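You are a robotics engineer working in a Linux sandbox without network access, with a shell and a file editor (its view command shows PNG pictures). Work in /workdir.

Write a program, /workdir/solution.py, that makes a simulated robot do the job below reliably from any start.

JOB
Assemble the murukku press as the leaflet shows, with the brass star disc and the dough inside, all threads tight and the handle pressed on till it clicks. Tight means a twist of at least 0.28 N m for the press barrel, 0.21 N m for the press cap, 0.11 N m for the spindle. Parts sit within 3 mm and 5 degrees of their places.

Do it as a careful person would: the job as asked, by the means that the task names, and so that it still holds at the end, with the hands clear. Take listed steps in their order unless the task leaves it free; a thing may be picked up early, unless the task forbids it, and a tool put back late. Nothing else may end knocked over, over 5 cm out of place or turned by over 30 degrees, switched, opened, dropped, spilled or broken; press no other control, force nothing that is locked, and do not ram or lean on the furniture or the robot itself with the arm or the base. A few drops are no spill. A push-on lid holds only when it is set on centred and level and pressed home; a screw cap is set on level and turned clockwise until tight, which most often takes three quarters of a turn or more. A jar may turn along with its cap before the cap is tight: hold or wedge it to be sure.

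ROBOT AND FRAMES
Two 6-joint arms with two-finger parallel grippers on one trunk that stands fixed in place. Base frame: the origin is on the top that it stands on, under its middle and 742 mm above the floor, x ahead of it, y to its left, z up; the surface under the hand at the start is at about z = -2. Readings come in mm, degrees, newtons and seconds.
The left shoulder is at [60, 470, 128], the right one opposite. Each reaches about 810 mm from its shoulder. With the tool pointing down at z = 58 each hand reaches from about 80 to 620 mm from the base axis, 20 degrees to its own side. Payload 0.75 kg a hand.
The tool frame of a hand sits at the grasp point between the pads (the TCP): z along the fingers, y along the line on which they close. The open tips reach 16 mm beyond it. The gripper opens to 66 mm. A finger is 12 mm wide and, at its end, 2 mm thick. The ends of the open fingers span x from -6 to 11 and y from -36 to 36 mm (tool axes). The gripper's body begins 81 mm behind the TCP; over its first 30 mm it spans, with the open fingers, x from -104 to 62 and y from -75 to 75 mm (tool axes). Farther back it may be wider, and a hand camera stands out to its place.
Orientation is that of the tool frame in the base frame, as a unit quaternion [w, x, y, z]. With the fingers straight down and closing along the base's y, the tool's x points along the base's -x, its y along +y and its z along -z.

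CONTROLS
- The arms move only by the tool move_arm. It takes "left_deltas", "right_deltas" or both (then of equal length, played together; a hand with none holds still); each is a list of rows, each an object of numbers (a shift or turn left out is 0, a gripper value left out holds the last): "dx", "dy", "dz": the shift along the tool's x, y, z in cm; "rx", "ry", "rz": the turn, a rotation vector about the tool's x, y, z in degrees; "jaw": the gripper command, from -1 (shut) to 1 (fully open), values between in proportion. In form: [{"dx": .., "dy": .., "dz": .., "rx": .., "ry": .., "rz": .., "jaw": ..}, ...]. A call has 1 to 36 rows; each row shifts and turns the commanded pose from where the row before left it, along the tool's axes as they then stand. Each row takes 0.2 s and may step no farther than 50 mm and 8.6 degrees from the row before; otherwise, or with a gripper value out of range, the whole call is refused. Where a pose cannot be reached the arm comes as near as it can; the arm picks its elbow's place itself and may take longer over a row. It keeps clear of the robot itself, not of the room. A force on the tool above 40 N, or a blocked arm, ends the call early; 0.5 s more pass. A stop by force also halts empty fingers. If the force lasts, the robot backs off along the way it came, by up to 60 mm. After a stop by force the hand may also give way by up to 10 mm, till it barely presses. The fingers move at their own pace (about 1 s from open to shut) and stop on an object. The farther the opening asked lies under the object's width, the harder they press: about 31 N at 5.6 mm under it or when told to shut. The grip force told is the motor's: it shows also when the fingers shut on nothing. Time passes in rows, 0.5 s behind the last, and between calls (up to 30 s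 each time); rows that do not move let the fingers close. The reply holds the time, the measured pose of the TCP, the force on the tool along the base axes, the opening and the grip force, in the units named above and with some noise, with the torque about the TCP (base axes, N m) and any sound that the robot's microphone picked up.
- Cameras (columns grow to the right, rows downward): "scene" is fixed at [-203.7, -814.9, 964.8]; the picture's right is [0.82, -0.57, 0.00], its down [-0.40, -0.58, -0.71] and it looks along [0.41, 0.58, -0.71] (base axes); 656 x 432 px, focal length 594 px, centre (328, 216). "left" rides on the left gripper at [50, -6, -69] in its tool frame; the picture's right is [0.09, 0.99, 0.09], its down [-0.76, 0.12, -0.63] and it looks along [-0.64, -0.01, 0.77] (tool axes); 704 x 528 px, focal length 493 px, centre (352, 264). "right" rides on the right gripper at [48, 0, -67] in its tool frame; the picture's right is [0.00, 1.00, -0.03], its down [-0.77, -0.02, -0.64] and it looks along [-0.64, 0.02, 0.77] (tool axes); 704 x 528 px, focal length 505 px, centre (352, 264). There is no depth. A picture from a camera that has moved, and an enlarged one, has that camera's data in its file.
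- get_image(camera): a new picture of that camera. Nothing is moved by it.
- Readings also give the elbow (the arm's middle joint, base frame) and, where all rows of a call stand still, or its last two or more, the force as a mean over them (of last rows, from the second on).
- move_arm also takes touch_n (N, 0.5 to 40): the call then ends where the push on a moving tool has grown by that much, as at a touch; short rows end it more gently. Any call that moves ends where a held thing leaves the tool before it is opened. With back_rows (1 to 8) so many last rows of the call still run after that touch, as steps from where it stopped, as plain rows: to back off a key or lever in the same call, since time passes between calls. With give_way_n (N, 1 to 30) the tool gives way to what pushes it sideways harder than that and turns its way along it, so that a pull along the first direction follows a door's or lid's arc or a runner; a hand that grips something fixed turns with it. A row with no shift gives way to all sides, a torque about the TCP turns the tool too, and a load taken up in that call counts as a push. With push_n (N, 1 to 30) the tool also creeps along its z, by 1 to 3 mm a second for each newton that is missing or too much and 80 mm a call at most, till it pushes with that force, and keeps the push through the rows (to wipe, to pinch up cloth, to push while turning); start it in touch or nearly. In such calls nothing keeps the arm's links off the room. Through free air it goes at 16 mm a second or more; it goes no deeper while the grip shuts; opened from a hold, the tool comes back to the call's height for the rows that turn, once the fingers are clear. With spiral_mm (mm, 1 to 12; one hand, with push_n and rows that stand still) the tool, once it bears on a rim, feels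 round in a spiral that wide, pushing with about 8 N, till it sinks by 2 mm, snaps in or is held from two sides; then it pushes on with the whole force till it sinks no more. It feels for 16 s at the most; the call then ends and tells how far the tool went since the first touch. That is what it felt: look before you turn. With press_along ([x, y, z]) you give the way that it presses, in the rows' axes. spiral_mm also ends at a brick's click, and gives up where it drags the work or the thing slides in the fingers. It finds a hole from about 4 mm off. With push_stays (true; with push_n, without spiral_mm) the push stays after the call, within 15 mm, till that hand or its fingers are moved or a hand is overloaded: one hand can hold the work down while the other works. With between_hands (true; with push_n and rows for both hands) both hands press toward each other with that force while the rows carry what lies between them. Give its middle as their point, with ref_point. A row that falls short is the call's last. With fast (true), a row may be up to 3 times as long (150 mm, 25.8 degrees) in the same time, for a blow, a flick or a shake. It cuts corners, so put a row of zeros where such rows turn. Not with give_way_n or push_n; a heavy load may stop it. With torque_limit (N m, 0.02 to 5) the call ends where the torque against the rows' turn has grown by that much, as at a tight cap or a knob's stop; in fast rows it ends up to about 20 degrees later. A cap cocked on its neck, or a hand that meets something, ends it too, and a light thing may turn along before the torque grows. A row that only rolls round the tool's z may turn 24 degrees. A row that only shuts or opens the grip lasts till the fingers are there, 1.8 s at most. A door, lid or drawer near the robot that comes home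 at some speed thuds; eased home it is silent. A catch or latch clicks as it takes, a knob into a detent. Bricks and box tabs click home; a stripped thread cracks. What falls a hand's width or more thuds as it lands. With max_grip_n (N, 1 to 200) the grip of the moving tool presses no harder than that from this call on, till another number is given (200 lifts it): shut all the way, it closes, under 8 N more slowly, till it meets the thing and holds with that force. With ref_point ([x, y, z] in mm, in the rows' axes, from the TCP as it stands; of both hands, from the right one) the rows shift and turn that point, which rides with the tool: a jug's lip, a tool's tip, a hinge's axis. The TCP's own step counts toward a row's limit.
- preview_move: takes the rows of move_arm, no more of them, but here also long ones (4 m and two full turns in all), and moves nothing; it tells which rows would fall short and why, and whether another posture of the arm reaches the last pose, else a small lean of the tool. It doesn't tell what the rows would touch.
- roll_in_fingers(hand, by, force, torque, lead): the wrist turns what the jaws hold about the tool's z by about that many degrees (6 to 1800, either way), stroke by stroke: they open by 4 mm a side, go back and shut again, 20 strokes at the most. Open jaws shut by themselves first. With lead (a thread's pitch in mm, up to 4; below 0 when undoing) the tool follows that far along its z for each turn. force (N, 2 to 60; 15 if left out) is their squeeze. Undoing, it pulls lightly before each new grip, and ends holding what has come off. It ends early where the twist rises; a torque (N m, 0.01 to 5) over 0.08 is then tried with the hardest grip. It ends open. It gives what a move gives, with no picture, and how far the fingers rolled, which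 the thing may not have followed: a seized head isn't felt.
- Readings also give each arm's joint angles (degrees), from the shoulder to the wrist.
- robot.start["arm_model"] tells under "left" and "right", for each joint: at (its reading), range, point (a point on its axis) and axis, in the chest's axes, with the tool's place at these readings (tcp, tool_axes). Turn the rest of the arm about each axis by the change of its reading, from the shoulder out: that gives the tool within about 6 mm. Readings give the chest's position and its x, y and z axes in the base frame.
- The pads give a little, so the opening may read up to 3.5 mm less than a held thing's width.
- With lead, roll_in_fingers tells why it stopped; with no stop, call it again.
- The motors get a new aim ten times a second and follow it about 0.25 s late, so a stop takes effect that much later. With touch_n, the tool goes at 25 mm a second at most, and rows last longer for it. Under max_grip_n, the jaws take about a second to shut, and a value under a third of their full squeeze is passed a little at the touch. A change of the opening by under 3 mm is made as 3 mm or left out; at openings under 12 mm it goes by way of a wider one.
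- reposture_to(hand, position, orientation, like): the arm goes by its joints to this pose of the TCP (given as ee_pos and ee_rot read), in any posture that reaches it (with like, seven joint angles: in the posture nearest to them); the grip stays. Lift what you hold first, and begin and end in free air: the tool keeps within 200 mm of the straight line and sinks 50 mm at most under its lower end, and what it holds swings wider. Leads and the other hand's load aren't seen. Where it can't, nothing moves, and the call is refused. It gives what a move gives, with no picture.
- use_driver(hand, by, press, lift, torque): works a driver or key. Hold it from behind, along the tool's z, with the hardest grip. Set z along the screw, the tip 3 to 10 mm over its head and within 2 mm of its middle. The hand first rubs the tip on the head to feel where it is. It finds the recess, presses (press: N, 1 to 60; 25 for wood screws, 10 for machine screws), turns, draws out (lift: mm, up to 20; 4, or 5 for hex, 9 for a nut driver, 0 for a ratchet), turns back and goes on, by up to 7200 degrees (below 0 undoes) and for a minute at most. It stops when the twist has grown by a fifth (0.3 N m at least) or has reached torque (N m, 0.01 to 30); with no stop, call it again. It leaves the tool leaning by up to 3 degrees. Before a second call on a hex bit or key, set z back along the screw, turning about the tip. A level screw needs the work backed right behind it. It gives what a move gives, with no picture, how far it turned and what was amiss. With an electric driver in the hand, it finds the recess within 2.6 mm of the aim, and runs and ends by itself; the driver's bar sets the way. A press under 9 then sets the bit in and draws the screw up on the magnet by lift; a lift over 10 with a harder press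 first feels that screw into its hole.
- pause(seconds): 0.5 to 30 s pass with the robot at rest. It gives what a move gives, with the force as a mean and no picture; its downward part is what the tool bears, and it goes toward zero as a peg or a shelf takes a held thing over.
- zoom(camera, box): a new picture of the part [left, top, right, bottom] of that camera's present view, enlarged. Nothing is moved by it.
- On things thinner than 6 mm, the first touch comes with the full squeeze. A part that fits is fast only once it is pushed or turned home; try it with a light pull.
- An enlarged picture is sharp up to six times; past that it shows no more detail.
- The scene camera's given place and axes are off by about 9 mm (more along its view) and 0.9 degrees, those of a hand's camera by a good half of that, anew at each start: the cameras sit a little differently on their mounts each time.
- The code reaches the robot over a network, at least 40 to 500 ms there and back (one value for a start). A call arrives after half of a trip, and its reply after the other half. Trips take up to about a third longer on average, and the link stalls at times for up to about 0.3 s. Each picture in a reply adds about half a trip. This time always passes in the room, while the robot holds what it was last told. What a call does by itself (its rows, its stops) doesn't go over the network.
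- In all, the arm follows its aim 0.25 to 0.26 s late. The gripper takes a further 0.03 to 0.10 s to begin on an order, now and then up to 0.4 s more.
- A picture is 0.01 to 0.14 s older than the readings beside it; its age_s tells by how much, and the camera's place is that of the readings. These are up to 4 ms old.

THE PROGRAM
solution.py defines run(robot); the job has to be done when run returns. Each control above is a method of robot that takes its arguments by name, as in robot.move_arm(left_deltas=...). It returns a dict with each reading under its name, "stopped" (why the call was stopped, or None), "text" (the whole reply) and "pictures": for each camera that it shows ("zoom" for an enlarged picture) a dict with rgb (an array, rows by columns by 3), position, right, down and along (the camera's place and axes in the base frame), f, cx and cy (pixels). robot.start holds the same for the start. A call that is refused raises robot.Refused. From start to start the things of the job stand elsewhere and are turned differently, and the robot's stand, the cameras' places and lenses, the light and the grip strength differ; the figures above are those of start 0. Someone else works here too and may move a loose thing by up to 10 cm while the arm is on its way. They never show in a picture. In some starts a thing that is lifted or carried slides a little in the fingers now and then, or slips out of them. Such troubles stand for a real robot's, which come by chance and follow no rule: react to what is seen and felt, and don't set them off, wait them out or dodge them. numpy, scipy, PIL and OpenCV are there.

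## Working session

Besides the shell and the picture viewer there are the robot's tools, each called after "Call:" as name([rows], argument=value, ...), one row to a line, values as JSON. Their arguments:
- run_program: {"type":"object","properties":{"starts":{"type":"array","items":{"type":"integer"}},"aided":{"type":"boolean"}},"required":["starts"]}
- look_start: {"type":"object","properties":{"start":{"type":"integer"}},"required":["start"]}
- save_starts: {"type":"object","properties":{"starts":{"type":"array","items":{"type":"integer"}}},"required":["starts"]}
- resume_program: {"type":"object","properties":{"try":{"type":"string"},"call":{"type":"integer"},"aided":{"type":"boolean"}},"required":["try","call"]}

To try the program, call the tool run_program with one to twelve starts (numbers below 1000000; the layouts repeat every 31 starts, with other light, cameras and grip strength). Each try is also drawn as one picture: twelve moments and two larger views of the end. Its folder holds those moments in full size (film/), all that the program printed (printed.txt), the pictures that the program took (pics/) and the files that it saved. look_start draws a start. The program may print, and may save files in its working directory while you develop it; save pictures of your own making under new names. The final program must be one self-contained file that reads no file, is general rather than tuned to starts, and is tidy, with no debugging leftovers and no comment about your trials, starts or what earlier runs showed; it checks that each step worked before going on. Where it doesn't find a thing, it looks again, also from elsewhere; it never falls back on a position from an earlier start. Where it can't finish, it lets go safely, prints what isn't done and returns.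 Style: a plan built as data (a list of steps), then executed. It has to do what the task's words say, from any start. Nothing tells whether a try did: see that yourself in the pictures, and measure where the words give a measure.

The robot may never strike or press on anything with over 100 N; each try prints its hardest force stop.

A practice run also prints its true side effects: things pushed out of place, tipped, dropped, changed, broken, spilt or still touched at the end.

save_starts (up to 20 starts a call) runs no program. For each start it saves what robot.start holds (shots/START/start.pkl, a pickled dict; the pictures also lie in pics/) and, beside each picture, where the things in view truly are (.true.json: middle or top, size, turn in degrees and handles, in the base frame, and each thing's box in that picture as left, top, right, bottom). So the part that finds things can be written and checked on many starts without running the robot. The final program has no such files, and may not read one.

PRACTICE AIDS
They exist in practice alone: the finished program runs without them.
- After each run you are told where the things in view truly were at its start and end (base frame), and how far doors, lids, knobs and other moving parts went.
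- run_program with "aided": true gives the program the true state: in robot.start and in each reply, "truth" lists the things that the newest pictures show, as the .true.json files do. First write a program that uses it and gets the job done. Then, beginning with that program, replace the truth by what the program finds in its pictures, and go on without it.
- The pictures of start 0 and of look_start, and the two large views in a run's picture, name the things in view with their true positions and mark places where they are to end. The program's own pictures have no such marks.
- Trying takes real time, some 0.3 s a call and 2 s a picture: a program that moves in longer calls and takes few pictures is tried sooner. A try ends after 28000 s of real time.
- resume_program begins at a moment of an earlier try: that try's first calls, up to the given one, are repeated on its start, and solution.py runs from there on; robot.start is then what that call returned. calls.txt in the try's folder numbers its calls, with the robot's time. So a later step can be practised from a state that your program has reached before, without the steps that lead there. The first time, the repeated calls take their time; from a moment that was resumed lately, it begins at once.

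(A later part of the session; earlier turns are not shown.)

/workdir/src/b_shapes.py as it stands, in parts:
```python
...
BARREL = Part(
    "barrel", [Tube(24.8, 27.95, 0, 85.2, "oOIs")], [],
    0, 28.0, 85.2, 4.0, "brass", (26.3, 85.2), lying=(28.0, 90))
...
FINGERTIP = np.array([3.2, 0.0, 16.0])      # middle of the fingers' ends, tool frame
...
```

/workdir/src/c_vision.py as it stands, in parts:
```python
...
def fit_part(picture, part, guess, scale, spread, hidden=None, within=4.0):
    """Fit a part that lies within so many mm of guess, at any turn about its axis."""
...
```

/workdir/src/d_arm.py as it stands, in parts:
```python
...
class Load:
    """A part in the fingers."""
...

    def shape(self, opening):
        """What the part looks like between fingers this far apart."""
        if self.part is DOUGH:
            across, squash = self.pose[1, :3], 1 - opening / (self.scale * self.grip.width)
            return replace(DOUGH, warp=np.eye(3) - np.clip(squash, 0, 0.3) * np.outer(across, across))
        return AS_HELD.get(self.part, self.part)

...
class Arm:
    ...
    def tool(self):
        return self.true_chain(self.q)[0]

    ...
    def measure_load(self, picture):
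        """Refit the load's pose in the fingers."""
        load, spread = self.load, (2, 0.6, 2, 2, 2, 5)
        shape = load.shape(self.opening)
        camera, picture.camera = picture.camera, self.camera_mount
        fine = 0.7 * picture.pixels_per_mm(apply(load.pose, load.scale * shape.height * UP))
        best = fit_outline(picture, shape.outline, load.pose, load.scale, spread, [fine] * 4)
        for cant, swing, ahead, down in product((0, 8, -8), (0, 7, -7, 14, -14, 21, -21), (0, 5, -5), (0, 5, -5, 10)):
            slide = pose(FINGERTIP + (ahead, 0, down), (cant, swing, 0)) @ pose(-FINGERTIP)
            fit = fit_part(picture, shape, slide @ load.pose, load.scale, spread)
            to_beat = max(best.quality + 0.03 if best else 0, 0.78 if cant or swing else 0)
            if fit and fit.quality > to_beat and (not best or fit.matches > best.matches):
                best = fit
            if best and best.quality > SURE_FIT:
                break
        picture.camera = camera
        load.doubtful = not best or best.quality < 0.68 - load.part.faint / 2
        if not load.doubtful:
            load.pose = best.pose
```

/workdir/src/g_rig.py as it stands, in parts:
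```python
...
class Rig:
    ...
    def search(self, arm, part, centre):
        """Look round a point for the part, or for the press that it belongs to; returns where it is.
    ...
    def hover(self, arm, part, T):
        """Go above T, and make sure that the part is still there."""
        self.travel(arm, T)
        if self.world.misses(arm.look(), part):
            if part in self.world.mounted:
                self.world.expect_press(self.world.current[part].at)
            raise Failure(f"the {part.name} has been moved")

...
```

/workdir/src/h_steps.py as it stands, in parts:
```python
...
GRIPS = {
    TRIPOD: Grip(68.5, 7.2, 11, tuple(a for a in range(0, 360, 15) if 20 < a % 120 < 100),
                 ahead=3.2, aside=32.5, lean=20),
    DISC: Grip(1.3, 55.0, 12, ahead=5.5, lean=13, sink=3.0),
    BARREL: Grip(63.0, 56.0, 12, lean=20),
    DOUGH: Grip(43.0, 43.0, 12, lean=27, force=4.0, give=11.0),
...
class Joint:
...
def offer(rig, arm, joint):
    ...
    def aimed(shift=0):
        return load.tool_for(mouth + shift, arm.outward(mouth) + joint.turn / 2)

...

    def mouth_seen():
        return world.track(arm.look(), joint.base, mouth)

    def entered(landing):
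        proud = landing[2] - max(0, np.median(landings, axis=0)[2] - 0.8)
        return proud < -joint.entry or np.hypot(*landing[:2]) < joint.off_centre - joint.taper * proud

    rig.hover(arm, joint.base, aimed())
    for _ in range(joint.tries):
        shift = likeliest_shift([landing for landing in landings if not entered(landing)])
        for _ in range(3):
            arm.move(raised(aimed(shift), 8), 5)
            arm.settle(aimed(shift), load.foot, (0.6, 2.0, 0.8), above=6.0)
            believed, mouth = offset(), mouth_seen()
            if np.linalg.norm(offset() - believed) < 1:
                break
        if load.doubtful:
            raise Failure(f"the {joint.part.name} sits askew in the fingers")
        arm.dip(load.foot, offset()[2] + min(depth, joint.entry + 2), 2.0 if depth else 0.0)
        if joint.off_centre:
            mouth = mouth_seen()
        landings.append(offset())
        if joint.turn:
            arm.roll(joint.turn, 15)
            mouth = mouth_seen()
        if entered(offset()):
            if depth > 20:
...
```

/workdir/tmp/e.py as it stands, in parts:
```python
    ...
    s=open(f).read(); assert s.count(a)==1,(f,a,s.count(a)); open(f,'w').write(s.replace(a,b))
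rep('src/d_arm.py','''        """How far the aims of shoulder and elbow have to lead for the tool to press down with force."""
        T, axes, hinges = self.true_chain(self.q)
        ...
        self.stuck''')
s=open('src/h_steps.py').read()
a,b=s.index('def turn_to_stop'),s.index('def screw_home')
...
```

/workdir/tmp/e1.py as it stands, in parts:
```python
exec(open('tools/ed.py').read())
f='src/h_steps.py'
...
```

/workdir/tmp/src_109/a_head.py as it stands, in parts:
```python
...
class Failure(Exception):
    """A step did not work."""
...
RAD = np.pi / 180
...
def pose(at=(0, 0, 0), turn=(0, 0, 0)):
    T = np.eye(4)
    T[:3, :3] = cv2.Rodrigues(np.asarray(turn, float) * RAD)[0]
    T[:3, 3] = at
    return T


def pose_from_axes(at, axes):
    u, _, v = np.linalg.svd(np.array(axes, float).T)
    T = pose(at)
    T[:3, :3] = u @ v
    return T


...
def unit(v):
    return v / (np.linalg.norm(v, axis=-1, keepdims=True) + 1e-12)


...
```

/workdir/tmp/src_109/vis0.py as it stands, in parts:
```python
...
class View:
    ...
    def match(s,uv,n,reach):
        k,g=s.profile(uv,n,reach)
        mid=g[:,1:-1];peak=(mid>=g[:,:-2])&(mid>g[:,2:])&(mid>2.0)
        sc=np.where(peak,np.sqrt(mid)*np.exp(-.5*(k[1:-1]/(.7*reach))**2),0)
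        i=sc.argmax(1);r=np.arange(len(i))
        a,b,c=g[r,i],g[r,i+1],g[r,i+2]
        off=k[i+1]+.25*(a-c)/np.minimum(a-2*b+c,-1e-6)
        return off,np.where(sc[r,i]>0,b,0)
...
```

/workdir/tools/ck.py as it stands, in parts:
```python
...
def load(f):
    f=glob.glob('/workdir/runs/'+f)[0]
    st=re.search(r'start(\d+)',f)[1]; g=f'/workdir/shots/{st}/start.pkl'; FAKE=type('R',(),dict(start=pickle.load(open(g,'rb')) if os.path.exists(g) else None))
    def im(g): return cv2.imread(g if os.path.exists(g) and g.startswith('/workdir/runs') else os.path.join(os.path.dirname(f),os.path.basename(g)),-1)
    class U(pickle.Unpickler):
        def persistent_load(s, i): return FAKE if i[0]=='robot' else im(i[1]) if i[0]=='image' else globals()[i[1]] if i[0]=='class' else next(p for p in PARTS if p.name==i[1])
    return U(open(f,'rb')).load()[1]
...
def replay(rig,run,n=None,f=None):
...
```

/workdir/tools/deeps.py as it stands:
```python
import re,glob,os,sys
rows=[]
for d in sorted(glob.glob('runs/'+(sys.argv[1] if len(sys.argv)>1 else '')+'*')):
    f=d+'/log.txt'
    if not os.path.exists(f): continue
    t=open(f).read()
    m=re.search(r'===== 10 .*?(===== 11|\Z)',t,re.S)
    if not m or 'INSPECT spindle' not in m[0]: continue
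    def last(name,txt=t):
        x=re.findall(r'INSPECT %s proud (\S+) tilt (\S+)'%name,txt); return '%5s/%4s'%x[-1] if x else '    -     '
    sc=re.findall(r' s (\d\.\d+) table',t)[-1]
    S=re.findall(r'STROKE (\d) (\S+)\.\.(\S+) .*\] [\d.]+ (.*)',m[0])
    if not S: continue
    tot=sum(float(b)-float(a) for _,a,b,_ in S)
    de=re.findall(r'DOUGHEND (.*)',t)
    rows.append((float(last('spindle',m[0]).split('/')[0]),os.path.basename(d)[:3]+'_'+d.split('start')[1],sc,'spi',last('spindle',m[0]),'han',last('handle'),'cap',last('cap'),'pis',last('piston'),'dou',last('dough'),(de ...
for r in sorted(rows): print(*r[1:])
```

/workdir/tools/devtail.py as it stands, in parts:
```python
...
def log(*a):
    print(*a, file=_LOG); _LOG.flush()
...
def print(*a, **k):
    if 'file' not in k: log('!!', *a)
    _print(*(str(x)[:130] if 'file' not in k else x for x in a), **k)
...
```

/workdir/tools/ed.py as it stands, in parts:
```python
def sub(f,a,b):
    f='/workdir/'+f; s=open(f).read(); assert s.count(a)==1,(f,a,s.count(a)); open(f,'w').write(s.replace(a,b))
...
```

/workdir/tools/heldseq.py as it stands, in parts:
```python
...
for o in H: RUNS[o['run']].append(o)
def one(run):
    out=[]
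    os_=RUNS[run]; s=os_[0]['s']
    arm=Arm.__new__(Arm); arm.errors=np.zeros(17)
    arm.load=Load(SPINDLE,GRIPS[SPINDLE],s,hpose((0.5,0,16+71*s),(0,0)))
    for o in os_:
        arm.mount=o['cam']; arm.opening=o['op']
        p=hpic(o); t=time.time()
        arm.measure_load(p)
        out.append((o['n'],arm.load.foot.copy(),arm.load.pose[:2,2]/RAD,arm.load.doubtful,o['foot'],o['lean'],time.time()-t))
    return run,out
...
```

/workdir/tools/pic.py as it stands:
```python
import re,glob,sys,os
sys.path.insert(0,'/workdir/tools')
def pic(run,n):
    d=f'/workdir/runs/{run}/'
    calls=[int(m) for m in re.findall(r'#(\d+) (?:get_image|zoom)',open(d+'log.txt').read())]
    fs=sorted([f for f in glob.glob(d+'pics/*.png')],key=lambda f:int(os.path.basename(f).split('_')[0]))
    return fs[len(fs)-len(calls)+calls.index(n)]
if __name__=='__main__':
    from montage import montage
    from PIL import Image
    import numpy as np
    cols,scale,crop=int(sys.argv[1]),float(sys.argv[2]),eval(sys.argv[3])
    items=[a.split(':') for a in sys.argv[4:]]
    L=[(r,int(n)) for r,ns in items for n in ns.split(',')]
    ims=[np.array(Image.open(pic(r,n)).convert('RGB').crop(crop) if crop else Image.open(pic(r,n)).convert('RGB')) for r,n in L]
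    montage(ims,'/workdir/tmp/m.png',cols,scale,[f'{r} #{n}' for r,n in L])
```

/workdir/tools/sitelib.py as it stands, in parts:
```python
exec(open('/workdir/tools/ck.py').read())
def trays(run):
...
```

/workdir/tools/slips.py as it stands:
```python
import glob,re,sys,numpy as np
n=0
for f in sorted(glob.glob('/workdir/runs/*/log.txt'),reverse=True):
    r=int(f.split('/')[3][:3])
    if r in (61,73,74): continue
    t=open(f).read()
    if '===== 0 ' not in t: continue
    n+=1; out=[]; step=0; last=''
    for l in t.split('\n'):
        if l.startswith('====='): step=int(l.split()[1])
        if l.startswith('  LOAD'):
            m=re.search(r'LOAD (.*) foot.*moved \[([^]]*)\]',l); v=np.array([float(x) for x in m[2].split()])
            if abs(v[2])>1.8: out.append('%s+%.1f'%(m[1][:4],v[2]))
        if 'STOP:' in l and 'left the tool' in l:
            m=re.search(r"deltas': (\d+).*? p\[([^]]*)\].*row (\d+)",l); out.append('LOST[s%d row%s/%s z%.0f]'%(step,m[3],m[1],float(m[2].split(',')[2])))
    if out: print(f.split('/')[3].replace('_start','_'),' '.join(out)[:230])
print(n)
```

```bash
cd /workdir && python tools/deeps.py 110; grep -n -B6 -A3 "STOP\|stopped" runs/110_start1076/log.txt | cut -c1-230 | head -30; echo; grep -B8 -A6 "^!! set the barrel" runs/110_start1103/log.txt | grep -v "^   #" | cut -c1-200;  echo; grep -B22 -A3 "^!! set the barrel" runs/110_start1013/log.txt | cut -c1-170
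```

```text
110_1103 0.960 spi -0.14/ 0.3 han  1.22/ 1.4 cap -0.23/ 0.3 pis  0.18/ 0.4 dou  9.21/ 7.5 [  0  -2 -13] 1346 19.5  .01 .05 .26 F7.5 .02 .26 m.19
110_1059 1.042 spi  0.21/ 0.4 han  1.32/ 1.3 cap -0.75/ 0.6 pis  0.20/ 0.2 dou  0.66/ 0.7 [  0   0 -14] 1068 14.2  .09 -.02 .03 .29 F7.5 .04 .37
110_1043 1.074 spi  0.22/ 0.2 han  1.54/ 2.0 cap -0.64/ 0.4 pis  0.24/ 0.3 dou  8.53/ 6.8 [  1  -2 -15] 1192 15.4 5 .09 .06 .03 .08 .38 F7.5 .44
110_1041 0.958 spi  0.23/ 0.6 han  1.48/ 1.0 cap -0.37/ 0.4 pis  0.29/ 0.6 dou  2.65/ 7.9 [  0   0 -13] 1354 19.6  .08 .15 .30 F7.5 .03 .24 m.22
110_1078 1.008 spi  0.57/ 0.2 han  1.08/ 1.2 cap -0.24/ 0.5 pis  0.41/ 0.4 dou  9.02/ 7.6 [ -1   0 -13] 1081 14.9 6 .08 .07 .11 .20 F7.5 .05 .31
110_1013 1.076 spi  0.75/ 0.1 han  1.29/ 1.7 cap -0.65/ 0.4 pis  0.04/ 0.3 dou  0.29/ 5.3 [  0  -1 -14] 1069 13.8 -.01 .04 -.00 .25 F7.5 .07 .36
110_1023 0.923 spi  0.75/ 0.5 han  1.21/ 1.6 cap -0.16/ 0.3 pis  0.53/ 0.3 dou  2.83/ 9.0 [ -1  -2 -13] 1040 15.6  .06 .05 .20 F7.5 .03 .17 m.22
110_1076 1.059 spi  0.77/ 0.4 han  1.42/ 1.6 cap  0.25/ 0.5 pis  0.24/ 0.2 dou  2.59/ 2.2 [ -1   0 -15] 1410 18.5 6 .06 .03 .03 .28 F7.5 .04 .38
110_1031 0.967 spi  0.92/ 0.1 han  1.32/ 2.2 cap -0.31/ 0.4 pis  0.81/ 0.6 dou  3.26/ 1.5 [ -1  -1 -13] 1299 18.7 F-7 .23 F7.5 .05 .31
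110_1066 1.073 spi  0.93/ 0.2 han  1.14/ 2.3 cap -0.74/ 0.5 pis  0.29/ 0.3 dou  2.56/ 1.9 [  0   0 -15] 1110 14.4 6 .08 .05 .04 .40 F7.5 .07 .27
110_1027 1.065 spi  1.09/ 0.3 han  1.54/ 2.2 cap  0.00/ 0.4 pis  0.51/ 0.3 dou  2.30/ 2.3 [  1  -1 -15] 1376 17.9 7 .05 .07 .07 .30 F7.5 .06 .33
366-   #233 t442 move_a {'left_deltas': 2} p[276.8, 291.4, 63.2] F[-10.4, 4.1, 1.1] M[0.11, 0.25, -0.2] o57.9 g0.0  
367-   #234 t442 move_a {'left_deltas': 2} p[278.1, 291.2, 62.9] F[-6.6, 2.5, 3.8] M[0.09, 0.27, -0.18] o57.9 g0.2  
368-   #235 t444 move_a {'left_deltas': 2} p[275.6, 293.3, 60.4] F[11.7, -5.3, -2.3] M[0.04, 0.19, -0.19] o57.9 g0.1  
369-   #236 t445 move_a {'left_deltas': 2} p[276.0, 292.7, 61.7] F[-1.2, 1.7, -8.7] M[-0.11, 0.18, -0.02] o57.9 g0.1  
370-   #237 t446 move_a {'left_deltas': 2} p[276.9, 292.3, 62.1] F[-1.4, 0.4, -8.5] M[-0.06, -0.01, 0.03] o57.9 g0.1  
371-  settled 5 calls, miss [-0.02  0.07 -0.05 -0.17  0.1  -0.3 ] sag [-0.12  0.16  0.24  0.45  0.3  -0.69]
372:   #238 t448 move_a {'left_deltas': 2, 'max_grip_n': 4.0} p[277.0, 292.3, 62.4] F[-1.9, -0.7, -2.1] M[0.1, -0.33, 0.12] o42.9 g2.4 STOP:stopped in row 2 (left hand): the held thing left the tool; the commanded pose is now the 
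373-   #239 t450 move_a {'left_deltas': 2, 'max_grip_n': 4.0} p[277.1, 292.5, 62.4] F[-0.1, 2.7, -0.1] M[-0.14, 0.04, 0.04] o40.0 g6.3  
374-   #240 t451 move_a {'left_deltas': 5} p[279.0, 293.1, 86.0] F[0.7, -0.4, -12.2] M[-0.12, -0.26, 0.19] o39.4 g4.3  
375-   #241 t460 move_a {'left_deltas': 33} p[230.3, 24.0, 268.5] F[-5.9, 16.5, -9.9] M[0.12, 0.17, -0.06] o39.4 g4.6  
--
934-   #627 t1028 move_a {'right_deltas': 4} p[144.0, -87.9, 295.7] F[1.3, 2.8, 8.6] M[-0.31, 0.11, 0.04] o0.0 g22.1  
935-   #628 t1029 move_a {'right_deltas': 2} p[144.0, -88.6, 290.3] F[1.7, 3.9, 8.2] M[-0.38, 0.15, 0.01] o0.0 g20.9  
936-  settled 1 calls, miss [-0.11 -1.03  2.92  0.08  0.09  0.07] sag [-0.12  0.78  0.68  0.31 -0.36 -0.14]
937-   #629 t1031 move_a {'right_deltas': 7} p[144.3, -87.2, 287.2] F[-0.3, -5.2, 2.4] M[-0.1, 0.07, 0.06] o0.0 g21.6  
938-  DIP 3.9 [ 0.27  1.17 -3.12]
939-   #630 t1032 move_a {'right_deltas': 3} p[144.3, -86.8, 286.9] F[2.7, 11.6, 24.8] M[-0.39, 0.17, 0.05] o0.0 g21.4  
940:   #631 t1033 move_a {'right_deltas': 3} p[145.0, -87.3, 285.9] F[-1.0, -6.3, -6.0] M[0.31, -0.12, -0.01] o0.0 g0.1 STOP:stopped in row 3 (right hand): the force on the tool passed its limit at 40 N (the readings are from afte
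941-   #632 t1034 move_a {'right_deltas': 2} p[145.4, -88.0, 290.1] F[-0.1, -5.7, -8.7] M[0.24, -0.08, 0.0] o0.0 g0.0  ['stops so far: 1, the hardest at 40 N']
942-   #633 t1036 move_a {'right_deltas': 5} p[143.9, -91.0, 310.6] F[0.0, -5.4, -11.6] M[0.26, -0.16, 0.04] o0.0 g0.0  ['stops so far: 1, the hardest at 40 N']
943-   #634 t1039 move_a {'right_deltas': 2, 'max_grip_n': 200.0} p[143.8, -91.0, 310.6] F[0.1, -0.8, -1.8] M[0.24, -0.09, -0.02] o65.9 g0.1  ['stops so far: 1, the hardest at 40 N']

  seen barrel:0.92/0.9 | cost 168.9 s 0.960 table -5.0 new [] slack [ 0.   -0.   -0.02 -0.   -0.    0.  ] 0.5s
  seen barrel:0.93/1.0 | cost 185.7 s 0.961 table -4.8 new [] slack [-0.47 -0.47  0.02 -0.06  0.07  0.05] 0.4s
  INSPECT barrel proud 4.25 tilt 0.2 [162.55 -79.53  71.96] moved [ 2.22 -1.6 ] vs truth (array([ 1.45, -0.66,  3.96]), 0) tripod yaw -117.0
!! set the barrel into the ring: the barrel does not sit right
  seen barrel:0.91/1.0 | cost 187.3 s 0.961 table -4.8 new [] slack [-0.  0. -0. -0. -0. -0.] 0.4s

   #128 t300 move_a {'left_deltas': 2} p[282.7, 198.7, 120.3] F[-6.4, 10.0, -4.5] M[-0.32, -0.22, 0.01] o66.0 g0.0  
  settled 1 calls, miss [-1.17 -0.29  0.32  0.15  0.36 -0.14] sag [-0.29  0.81 -0.04  0.27 -0.44 -0.32]
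   #129 t303 move_a {'left_deltas': 9} p[283.8, 197.0, 82.9] F[0.8, -2.3, 6.6] M[0.37, 0.2, -0.06] o66.0 g0.0  
   #130 t304 move_a {'left_deltas': 2} p[284.6, 199.1, 78.6] F[-0.6, -1.9, 7.6] M[0.36, 0.22, -0.06] o66.0 g0.1  
   #131 t305 move_a {'left_deltas': 2} p[283.1, 199.8, 78.0] F[6.0, -8.0, -4.2] M[-0.11, -0.25, -0.05] o66.0 g0.0  
   #132 t307 move_a {'left_deltas': 2} p[284.1, 198.2, 78.5] F[4.5, -4.3, 0.3] M[0.28, 0.23, -0.01] o66.0 g0.0  
   #133 t308 move_a {'left_deltas': 2} p[283.7, 199.6, 77.4] F[7.9, -10.2, -0.9] M[0.33, 0.17, -0.09] o66.0 g0.1  
  settled 4 calls, miss [ 0.16  0.38 -1.07  0.18  0.21 -0.06] sag [-0.21  0.85 -0.22  0.17 -0.36 -0.3 ]
   #134 t309 move_a {'left_deltas': 2, 'max_grip_n': 200.0} p[283.8, 199.7, 77.3] F[6.1, -8.4, 0.0] M[0.09, -0.18, 0.03] o59.9 g32.9  
   #135 t311 move_a {'left_deltas': 5} p[284.1, 199.7, 100.1] F[1.5, -0.6, -10.9] M[-0.28, -0.29, 0.07] o59.3 g14.7  
   #136 t317 move_a {'left_deltas': 23} p[249.5, 60.5, 231.5] F[-5.7, 11.0, -10.9] M[-0.07, -0.13, 0.02] o59.0 g32.4  
   #137 get_image {'camera': 'left'} 
  LOAD barrel foot [24.68 -0.34 78.76] lean [-19.33  -0.08] moved [0. 0. 0.] q 0.22 0.69 253 vs truth (array([-0.32, -1.19, 23.09]), 1)
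  seen tripod:0.89/0.9 | cost 296.0 s 1.075 table -8.2 new [] slack [-0.19  0.06  0.04  0.01  0.03 -0.01] 0.8s
   #138 t326 move_a {'left_deltas': 17} p[141.3, -77.9, 166.8] F[-1.8, 23.6, -9.4] M[-0.37, -0.08, -0.1] o58.8 g32.6  
   #139 get_image {'camera': 'left'} 
  LOAD barrel foot [24.68 -0.34 78.76] lean [-19.33  -0.08] moved [0. 0. 0.] q 0.22 0.62 253 vs truth (array([  1.98, -32.92,  27.16]), 43)
   #140 t330 move_a {'left_deltas': 4} p[139.0, -79.0, 158.8] F[3.3, -15.2, 3.3] M[0.54, -0.09, -0.02] o58.9 g32.6  
  settled 0 calls, miss [ 0.13 -0.55  7.78  0.17  0.11 -0.07] sag [-0.41  1.67 -0.81 -0.37  0.76 -0.28]
   #141 get_image {'camera': 'left'} 
  LOAD barrel foot [24.68 -0.34 78.76] lean [-19.33  -0.08] moved [0. 0. 0.] q 0.31 0.58 253 vs truth (array([  3.26, -35.56,  23.25]), 47)
  DRIFT [0. 0.] [0] offset [ 0.13 -0.55  7.78]
!! set the barrel into the ring: the barrel sits askew in the fingers
   #142 t335 move_a {'left_deltas': 2} p[139.0, -79.2, 158.6] F[-0.9, 13.6, -7.1] M[-0.42, -0.11, -0.03] o58.9 g32.9  
   #143 t339 move_a {'left_deltas': 16} p[207.9, 54.8, 102.5] F[5.1, -16.7, -5.2] M[0.37, 0.0, -0.04] o58.7 g32.2  
   #144 get_image {'camera': 'left'} 
```

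```bash
cd /workdir && python - <<'E'
import re,glob
faint={'spindle':.12,'dough':.06,'tripod':.1}
n=0
for f in sorted(glob.glob('runs/1[01]*/log.txt')+glob.glob('runs/06[28]*/log.txt')):
    seq=[]
    for l in open(f):
        m=re.match(r'  LOAD (.*?) foot .* moved \[(.*?)\] q ([\d.]+) .*',l)
        if m:
            t=re.search(r'vs truth \(array\(\[(.*?)\]\), (\d+)',l)
            seq.append((m[1],float(m[3]),t and (round(float(t[1].split(',')[2])),t[2])))
        if l.startswith('=====') or l.startswith('!!'):
            if seq:
                n+=1
                if any(q<0.68-faint.get(p,0)/2 for p,q,_ in seq): print(f.split('/')[1],seq[0][0],[(q,t) for _,q,t in seq][:6],l[:60].strip())
            seq=[]
print(n)
E
python tools/slips.py 2>/dev/null | tail -30
```

```text
062_start84 barrel [(0.3, (-1, '1')), (0.99, (0, '3')), (0.99, (-1, '0')), (0.99, (-1, '0'))] ===== 4 screw the barrel tight
062_start84 spindle [(0.9, (1, '7')), (0.79, (0, '0')), (0.83, (0, '1')), (0.77, (0, '2')), (0.72, (1, '4')), (0.37, (-3, '1'))] ===== 10 screw the spindle tight
062_start87 barrel [(0.99, (1, '0')), (0.44, (1, '1')), (1.0, (1, '0')), (0.97, (1, '1')), (0.99, (0, '0')), (0.98, (0, '0'))] ===== 4 screw the barrel tight
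062_start87 dough [(0.46, (1, '1')), (0.93, (2, '2')), (0.96, (0, '0'))] !! put the dough into the barrel: the dough does not sit rig
062_start87 cap [(0.4, (4, '4')), (0.94, (1, '1')), (0.94, (1, '0')), (0.93, (1, '0'))] ===== 8 screw the cap tight
062_start87 spindle [(0.85, (2, '1')), (0.86, (2, '0')), (0.84, (2, '1')), (0.79, (2, '0')), (0.75, (2, '3')), (0.57, (6, '1'))] ===== 10 screw the spindle tight
062_start88 handle [(0.36, (2, '3')), (0.98, (3, '3')), (0.95, (1, '1'))] ===== 12 press the handle on till it clicks
062_start92 dough [(0.4, (0, '1')), (0.93, (1, '2')), (0.93, (0, '0'))] ===== 6 lay the piston on the dough
062_start92 cap [(0.64, (0, '2')), (0.95, (0, '1')), (0.92, (0, '1')), (0.94, (-1, '0'))] ===== 8 screw the cap tight
062_start92 handle [(0.65, (4, '5')), (0.98, (5, '5')), (0.98, (1, '1'))] ===== 12 press the handle on till it clicks
062_start95 star disc [(0.67, (0, '0')), (0.98, (2, '2')), (0.93, (1, '0')), (0.95, (1, '1'))] ===== 3 set the barrel into the ring
062_start95 barrel [(0.47, (1, '1')), (0.98, (1, '1')), (0.99, (0, '1')), (0.98, (1, '1')), (0.99, (1, '0')), (0.99, (1, '0'))] ===== 4 screw the barrel tight
062_start95 dough [(0.95, (0, '1')), (0.48, (2, '1')), (0.96, (1, '0'))] !! put the dough into the barrel: the dough does not sit rig
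068_start108 handle [(0.47, (1, '0')), (1.0, (1, '0')), (1.0, (1, '0'))] ===== 12 press the handle on till it clicks
068_start109 piston [(0.4, (5, '4'))] !! lay the piston on the dough: the press has been moved
068_start110 handle [(0.12, (272, '0')), (0.12, (275, '0')), (0.12, (265, '0'))] !! set the handle on the spindle: the handle sits askew in t
068_start112 star disc [(0.53, (0, '0')), (0.97, (1, '0')), (0.95, (1, '0')), (0.78, (2, '0'))] ===== 3 set the barrel into the ring
068_start112 cap [(0.49, (1, '0')), (0.96, (0, '0')), (0.98, (1, '0')), (0.98, (0, '0'))] ===== 8 screw the cap tight
068_start113 barrel [(0.98, (0, '1')), (0.26, (1, '3')), (0.99, (-1, '0')), (0.97, (-1, '0'))] ===== 4 screw the barrel tight
068_start113 dough [(0.94, (0, '1')), (0.37, (2, '4')), (0.99, (0, '0'))] ===== 6 lay the piston on the dough
068_start114 piston [(0.35, (5, '4'))] !! lay the piston on the dough: the press has been moved
068_start115 dough [(0.42, (0, '2')), (0.96, (2, '6')), (0.94, (0, '0'))] ===== 6 lay the piston on the dough
068_start117 barrel [(0.43, (1, '1')), (1.0, (1, '1')), (0.99, (0, '0')), (0.98, (1, '0')), (0.97, (0, '0')), (0.98, (0, '0'))] ===== 4 screw the barrel tight
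102_start167 barrel [(0.27, (1, '2')), (0.98, (1, '1')), (0.99, (0, '0')), (1.0, (0, '0'))] ===== 4 screw the barrel tight
102_start169 spindle [(0.81, (3, '7')), (0.84, (2, '0')), (0.88, (2, '0')), (0.82, (4, '1')), (0.77, (3, '1')), (0.19, (2, '0'))] ===== 10 screw the spindle tight
109_start1013 barrel [(0.35, (1, '0')), (0.95, (1, '0')), (0.97, (1, '1')), (0.92, (1, '1')), (1.0, (0, '0')), (0.99, (1, '0'))] !! set the barrel into the ring: stopped in row 2 (left hand
109_start1013 barrel [(0.38, (5, '8')), (1.0, (12, '26')), (1.0, (6, '8')), (0.95, (12, '20')), (0.98, (8, '15')), (1.0, (8, '15'))] !! set the barrel into the ring: the tripod is not to be see
109_start1023 star disc [(0.48, (0, '1'))] !! lay the star disc into the ring: stopped in row 5 (left h
109_start1023 spindle [(0.87, (2, '2')), (0.84, (2, '0')), (0.84, (9, '0')), (0.89, (8, '23')), (0.88, (8, '23')), (0.0, (8, '23'))] !! set the spindle into the cap: the spindle does not sit ri
109_start1023 spindle [(0.77, (-31, '85')), (0.56, (1, '2')), (0.85, (1, '1')), (0.93, (1, '2')), (0.88, (2, '1')), (0.89, (2, '1'))] ===== 10 screw the spindle tight
109_start1043 cap [(0.28, (0, '2'))] !! set the cap on the barrel: stopped in row 13 (right hand)
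109_start1115 dough [(0.28, (1, '1')), (0.91, (2, '3')), (0.91, (0, '0'))] ===== 6 lay the piston on the dough
110_start1013 barrel [(0.22, (23, '1')), (0.22, (27, '43')), (0.31, (23, '47'))] !! set the barrel into the ring: the barrel sits askew in th
110_start1013 barrel [(0.33, (32, '17')), (0.98, (1, '0')), (0.39, (1, '0')), (0.98, (1, '0')), (0.97, (1, '1')), (0.98, (0, '0'))] ===== 4 screw the barrel tight
110_start1013 handle [(1.0, (11, '10')), (0.4, (7, '6')), (1.0, (2, '1'))] ===== 12 press the handle on till it clicks
110_start1041 dough [(0.25, (1, '1')), (0.86, (1, '2')), (0.83, (0, '0'))] ===== 6 lay the piston on the dough
110_start1043 cap [(0.4, (3, '6')), (0.94, (0, '1')), (0.97, (0, '0')), (0.97, (0, '0'))] ===== 8 screw the cap tight
110_start1043 spindle [(0.53, (1, '0')), (0.83, (0, '0')), (0.96, (1, '0')), (0.93, (1, '0'))] ===== 10 screw the spindle tight
110_start1059 dough [(0.26, (1, '1')), (0.96, (3, '4')), (0.96, (1, '0'))] ===== 6 lay the piston on the dough
110_start1059 handle [(1.0, (7, '5')), (0.57, (3, '1')), (0.98, (2, '1'))] ===== 12 press the handle on till it clicks
110_start1066 dough [(0.35, (2, '1')), (0.95, (1, '1')), (0.89, (2, '0'))] ===== 6 lay the piston on the dough
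385
068_114 LOST[s5 row2/2 z53] pist+4.4 pist+2.0 LOST[s7 row8/29 z95] cap+2.3 LOST[s9 row5/5 z113] LOST[s9 row5/5 z112] spin+5.3
068_113 barr+5.3 LOST[s5 row2/2 z60] doug+4.0
068_112 spin+2.0 spin+-3.0
068_110 LOST[s5 row2/2 z56] LOST[s11 row11/14 z54]
068_109 LOST[s5 row2/2 z59] pist+5.8 LOST[s11 row14/27 z55]
068_108 LOST[s5 row2/2 z49] LOST[s7 row5/5 z48] cap+2.4
062_95 LOST[s3 row4/28 z116] barr+2.5 LOST[s5 row2/2 z52] LOST[s5 row7/14 z176] spin+-3.4 spin+2.6 spin+-5.6 LOST[s11 row5/5 z38] LOST[s11 row5/5 z40]
062_94 LOST[s5 row2/2 z59]
062_93 LOST[s5 row2/2 z58]
062_92 LOST[s5 row2/2 z69] doug+3.1
062_91 LOST[s5 row2/2 z65] spin+-2.9 spin+1.8 spin+-4.5
062_90 LOST[s5 row2/2 z66]
062_89 LOST[s5 row2/2 z59]
062_88 LOST[s5 row2/2 z60] spin+2.8 LOST[s10 row2/2 z219] hand+7.8
062_87 barr+2.8 LOST[s5 row2/2 z54] cap+3.3 spin+-4.8 spin+2.4 spin+1.8
062_86 LOST[s5 row2/2 z47]
062_85 LOST[s5 row2/2 z62]
062_84 barr+4.3 LOST[s5 row2/2 z62]
057_70 LOST[s5 row2/2 z55]
057_69 LOST[s5 row2/2 z56]
057_68 barr+2.1 LOST[s5 row2/2 z53] spin+-13.5 spin+13.0
057_67 LOST[s5 row2/2 z61]
057_65 LOST[s5 row2/2 z60]
057_64 LOST[s5 row2/2 z53] spin+-12.1 spin+11.7
057_63 LOST[s5 row2/2 z61] LOST[s9 row5/5 z117]
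057_61 LOST[s3 row10/22 z133] LOST[s3 row20/22 z222]
057_60 LOST[s5 row2/2 z65] spin+-2.7 spin+-4.2 spin+6.9
057_57 barr+5.2 LOST[s5 row2/2 z62] spin+-2.9 spin+2.0 spin+-3.7 spin+1.8
057_53 LOST[s5 row2/2 z67] spin+-1.8
70
```

```bash
cd /workdir && python - <<'E'
import re,glob
n=0
for f in sorted(glob.glob('runs/1[01]*/log.txt')+glob.glob('runs/0[67][1-48]*/log.txt')):
    seq=[]
    for l in open(f):
        m=re.match(r'  LOAD (.*?) foot .* moved \[(.*?)\] q ([\d.]+) .*',l)
        if m:
            t=re.search(r'vs truth \(array\(\[(.*?)\]\), (\d+)',l)
            seq.append((m[1],m[2]=='0. 0. 0.',t and (round(float(t[1].split(',')[2])),t[2])))
        if l.startswith('=====') or l.startswith('!!'):
            if seq:
                n+=1
                if any(q for p,q,_ in seq): print(f.split('/')[1],seq[0][0],[('D' if q else '-',t) for _,q,t in seq][:6],l[:60].strip())
            seq=[]
print(n)
E
python tools/pic.py 2 0.8 None 110_start1013:137,139
```

```text
061_start74 handle [('D', (8, '5')), ('D', (9, '5')), ('D', (3, '1'))] !! set the handle on the spindle: the handle sits askew in t
062_start84 spindle [('-', (1, '7')), ('-', (0, '0')), ('-', (0, '1')), ('-', (0, '2')), ('-', (1, '4')), ('D', (-3, '1'))] ===== 10 screw the spindle tight
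068_start110 handle [('D', (272, '0')), ('D', (275, '0')), ('D', (265, '0'))] !! set the handle on the spindle: the handle sits askew in t
073_start130 dough [('-', (12, '112')), ('D', (32, '150'))] !! put the dough into the barrel: stopped in row 7 (right ha
074_start136 dough [('D', (11, '43')), ('-', (1, '0')), ('-', (1, '0')), ('-', (3, '4')), ('-', (2, '0'))] ===== 6 lay the piston on the dough
109_start1023 cap [('-', (0, '1')), ('-', (0, '0')), ('D', (0, '0')), ('-', (1, '1'))] ===== 8 screw the cap tight
110_start1013 barrel [('D', (23, '1')), ('D', (27, '43')), ('D', (23, '47'))] !! set the barrel into the ring: the barrel sits askew in th
110_start1013 barrel [('D', (32, '17')), ('-', (1, '0')), ('-', (1, '0')), ('-', (1, '0')), ('-', (1, '1')), ('-', (0, '0'))] ===== 4 screw the barrel tight
497
```

View /workdir/tmp/m.png

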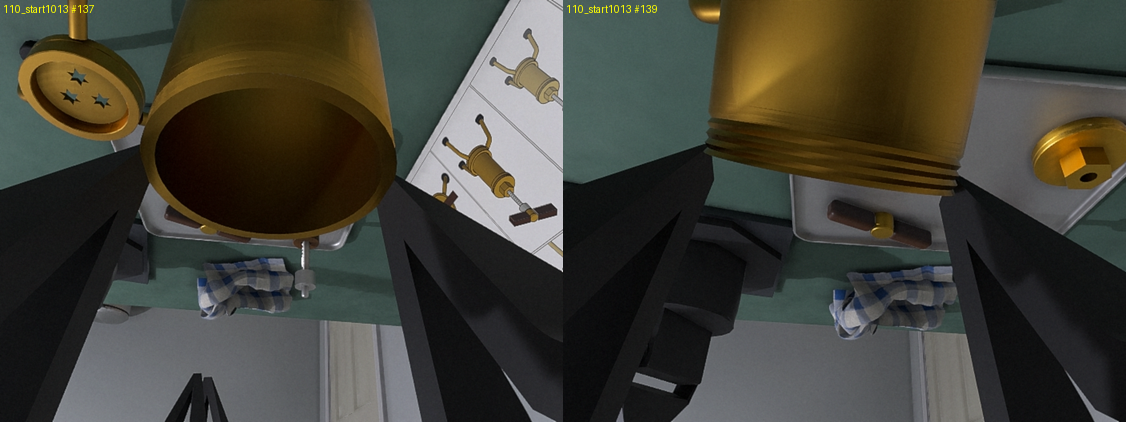

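```bash
cd /workdir && python - <<'E'
exec(open('tools/ed.py').read())
sub('src/d_arm.py','''        for cant, swing, ahead, down in product((0, 8, -8), (0, 7, -7, 14, -14, 21, -21), (0, 5, -5), (0, 5, -5, 10)):
''','''        downs = (0, 5, -5, 10, *np.arange(15, shape.height - load.grip.level, 5))
        for cant, swing, ahead, down in product((0, 8, -8), (0, 7, -7, 14, -14, 21, -21), (0, 5, -5), downs):
''')
sub('src/h_steps.py','''    rig.hover(arm, joint.base, aimed())
    for _ in range(joint.tries):''','''    load.check()
    rig.hover(arm, joint.base, aimed())
    for _ in range(joint.tries):''')
sub('src/h_steps.py','''        if load.doubtful:
            raise Failure(f"the {joint.part.name} sits askew in the fingers")
''','''        load.check()
''')
sub('src/d_arm.py','''    def shape(self, opening):''','''    def check(self):
        if self.doubtful:
            raise Failure(f"the {self.part.name} sits askew in the fingers")

    def shape(self, opening):''')
E
cat > tmp/t.py <<'E'
exec(open('/workdir/tools/ck.py').read())
run='110_start1013'
rig=load(run+'/ck_*_s2*'); arm=rig.left
z=np.r_[np.array([-19.33,-0.08])*RAD,0]; z[2]=-np.sqrt(1-z@z); y=unit(np.cross(z,[-1,0,0]))
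arm.load=Load(BARREL,GRIPS[BARREL],rig.world.scale,pose_from_axes((24.68,-0.34,78.76),[np.cross(y,z),y,z]))
for n in (137,139):
    p=replay(rig,run,n); t=time.time(); arm.measure_load(p); print(arm.load.foot,arm.load.pose[:2,2]/RAD,arm.load.doubtful,time.time()-t)
E
python tmp/t.py; python tools/heldseq.py 4.0 | grep -v DOUBT | grep -c . ;  python tools/heldseq.py 400 | tail -1; python tools/build.py dev
```

```text
[24.68 -0.34 78.76] [-19.33  -0.08] True 4.404112100601196
[24.68 -0.34 78.76] [-19.33  -0.08] True 4.42152214050293
104
dev [1.6 2.  2.8 5.9] time 0.506804241391713
{}
```

```bash
cd /workdir && cat >> tmp/t.py <<'E'
p=replay(rig,run,137); p.camera=arm.camera_mount; L=arm.load
for down in (15,20,25):
  for ahead in (0,5,10):
    g=pose((ahead,0,down))@L.pose
    f=fit_part(p,BARREL,g,L.scale,(2, 0.6, 2, 2, 2, 5)); print(down,ahead,f.quality,f.matches,(f.pose-L.pose)[:3,3])
E
python tmp/t.py
```

```text
[24.68 -0.34 78.76] [-19.33  -0.08] True 4.522914886474609
[24.68 -0.34 78.76] [-19.33  -0.08] True 4.3022541999816895
15 0 0.30833333333333335 37.0 [ 1.74  0.   14.64]
15 5 0.31896551724137934 37.0 [ 7.26 -0.04 14.49]
15 10 0.3884297520661157 47.0 [ 9.75 -0.09 17.  ]
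20 0 0.171875 22.0 [ 0.78 -0.06 20.09]
20 5 0.38524590163934425 47.0 [ 6.9  -0.15 18.2 ]
20 10 0.9689922480620154 125.0 [10.19 -0.06 20.51]
25 0 0.26811594202898553 37.0 [ 0.97 -0.12 25.31]
25 5 0.5112781954887218 68.0 [ 8.49  0.13 23.04]
25 10 0.9612403100775194 124.0 [10.14 -0.06 20.54]
```

```bash
cd /workdir && python - <<'E'
exec(open('tools/ed.py').read())
sub('src/d_arm.py','''            slide = pose(FINGERTIP + (ahead, 0, down), (cant, swing, 0)) @ pose(-FINGERTIP)
''','''            slide = pose(FINGERTIP + (ahead, 0, 0) - down * upward, (cant, swing, 0)) @ pose(-FINGERTIP)
''')
sub('src/d_arm.py','''        downs = (0, 5, -5, 10, *np.arange(15, shape.height - load.grip.level, 5))
''','''        upward, downs = self.tool[2, :3], (0, 5, -5, 10, *np.arange(15, shape.height - load.grip.level + 3, 5))
''')
sub('tools/heldseq.py','def one(run):','Arm.tool=pose(turn=(0,180,0))\ndef one(run):')
E
python tmp/t.py | head -2; python tools/heldseq.py 400 | tail -1; python tools/build.py dev
```

```text
[34.79 -0.39 99.32] [-18.56   0.11] False 0.0821692943572998
[34.79 -0.39 99.32] [-18.56   0.11] True 4.960326433181763
dev [1.6 2.  2.8 5.9] time 0.5251042214696279
{}
```

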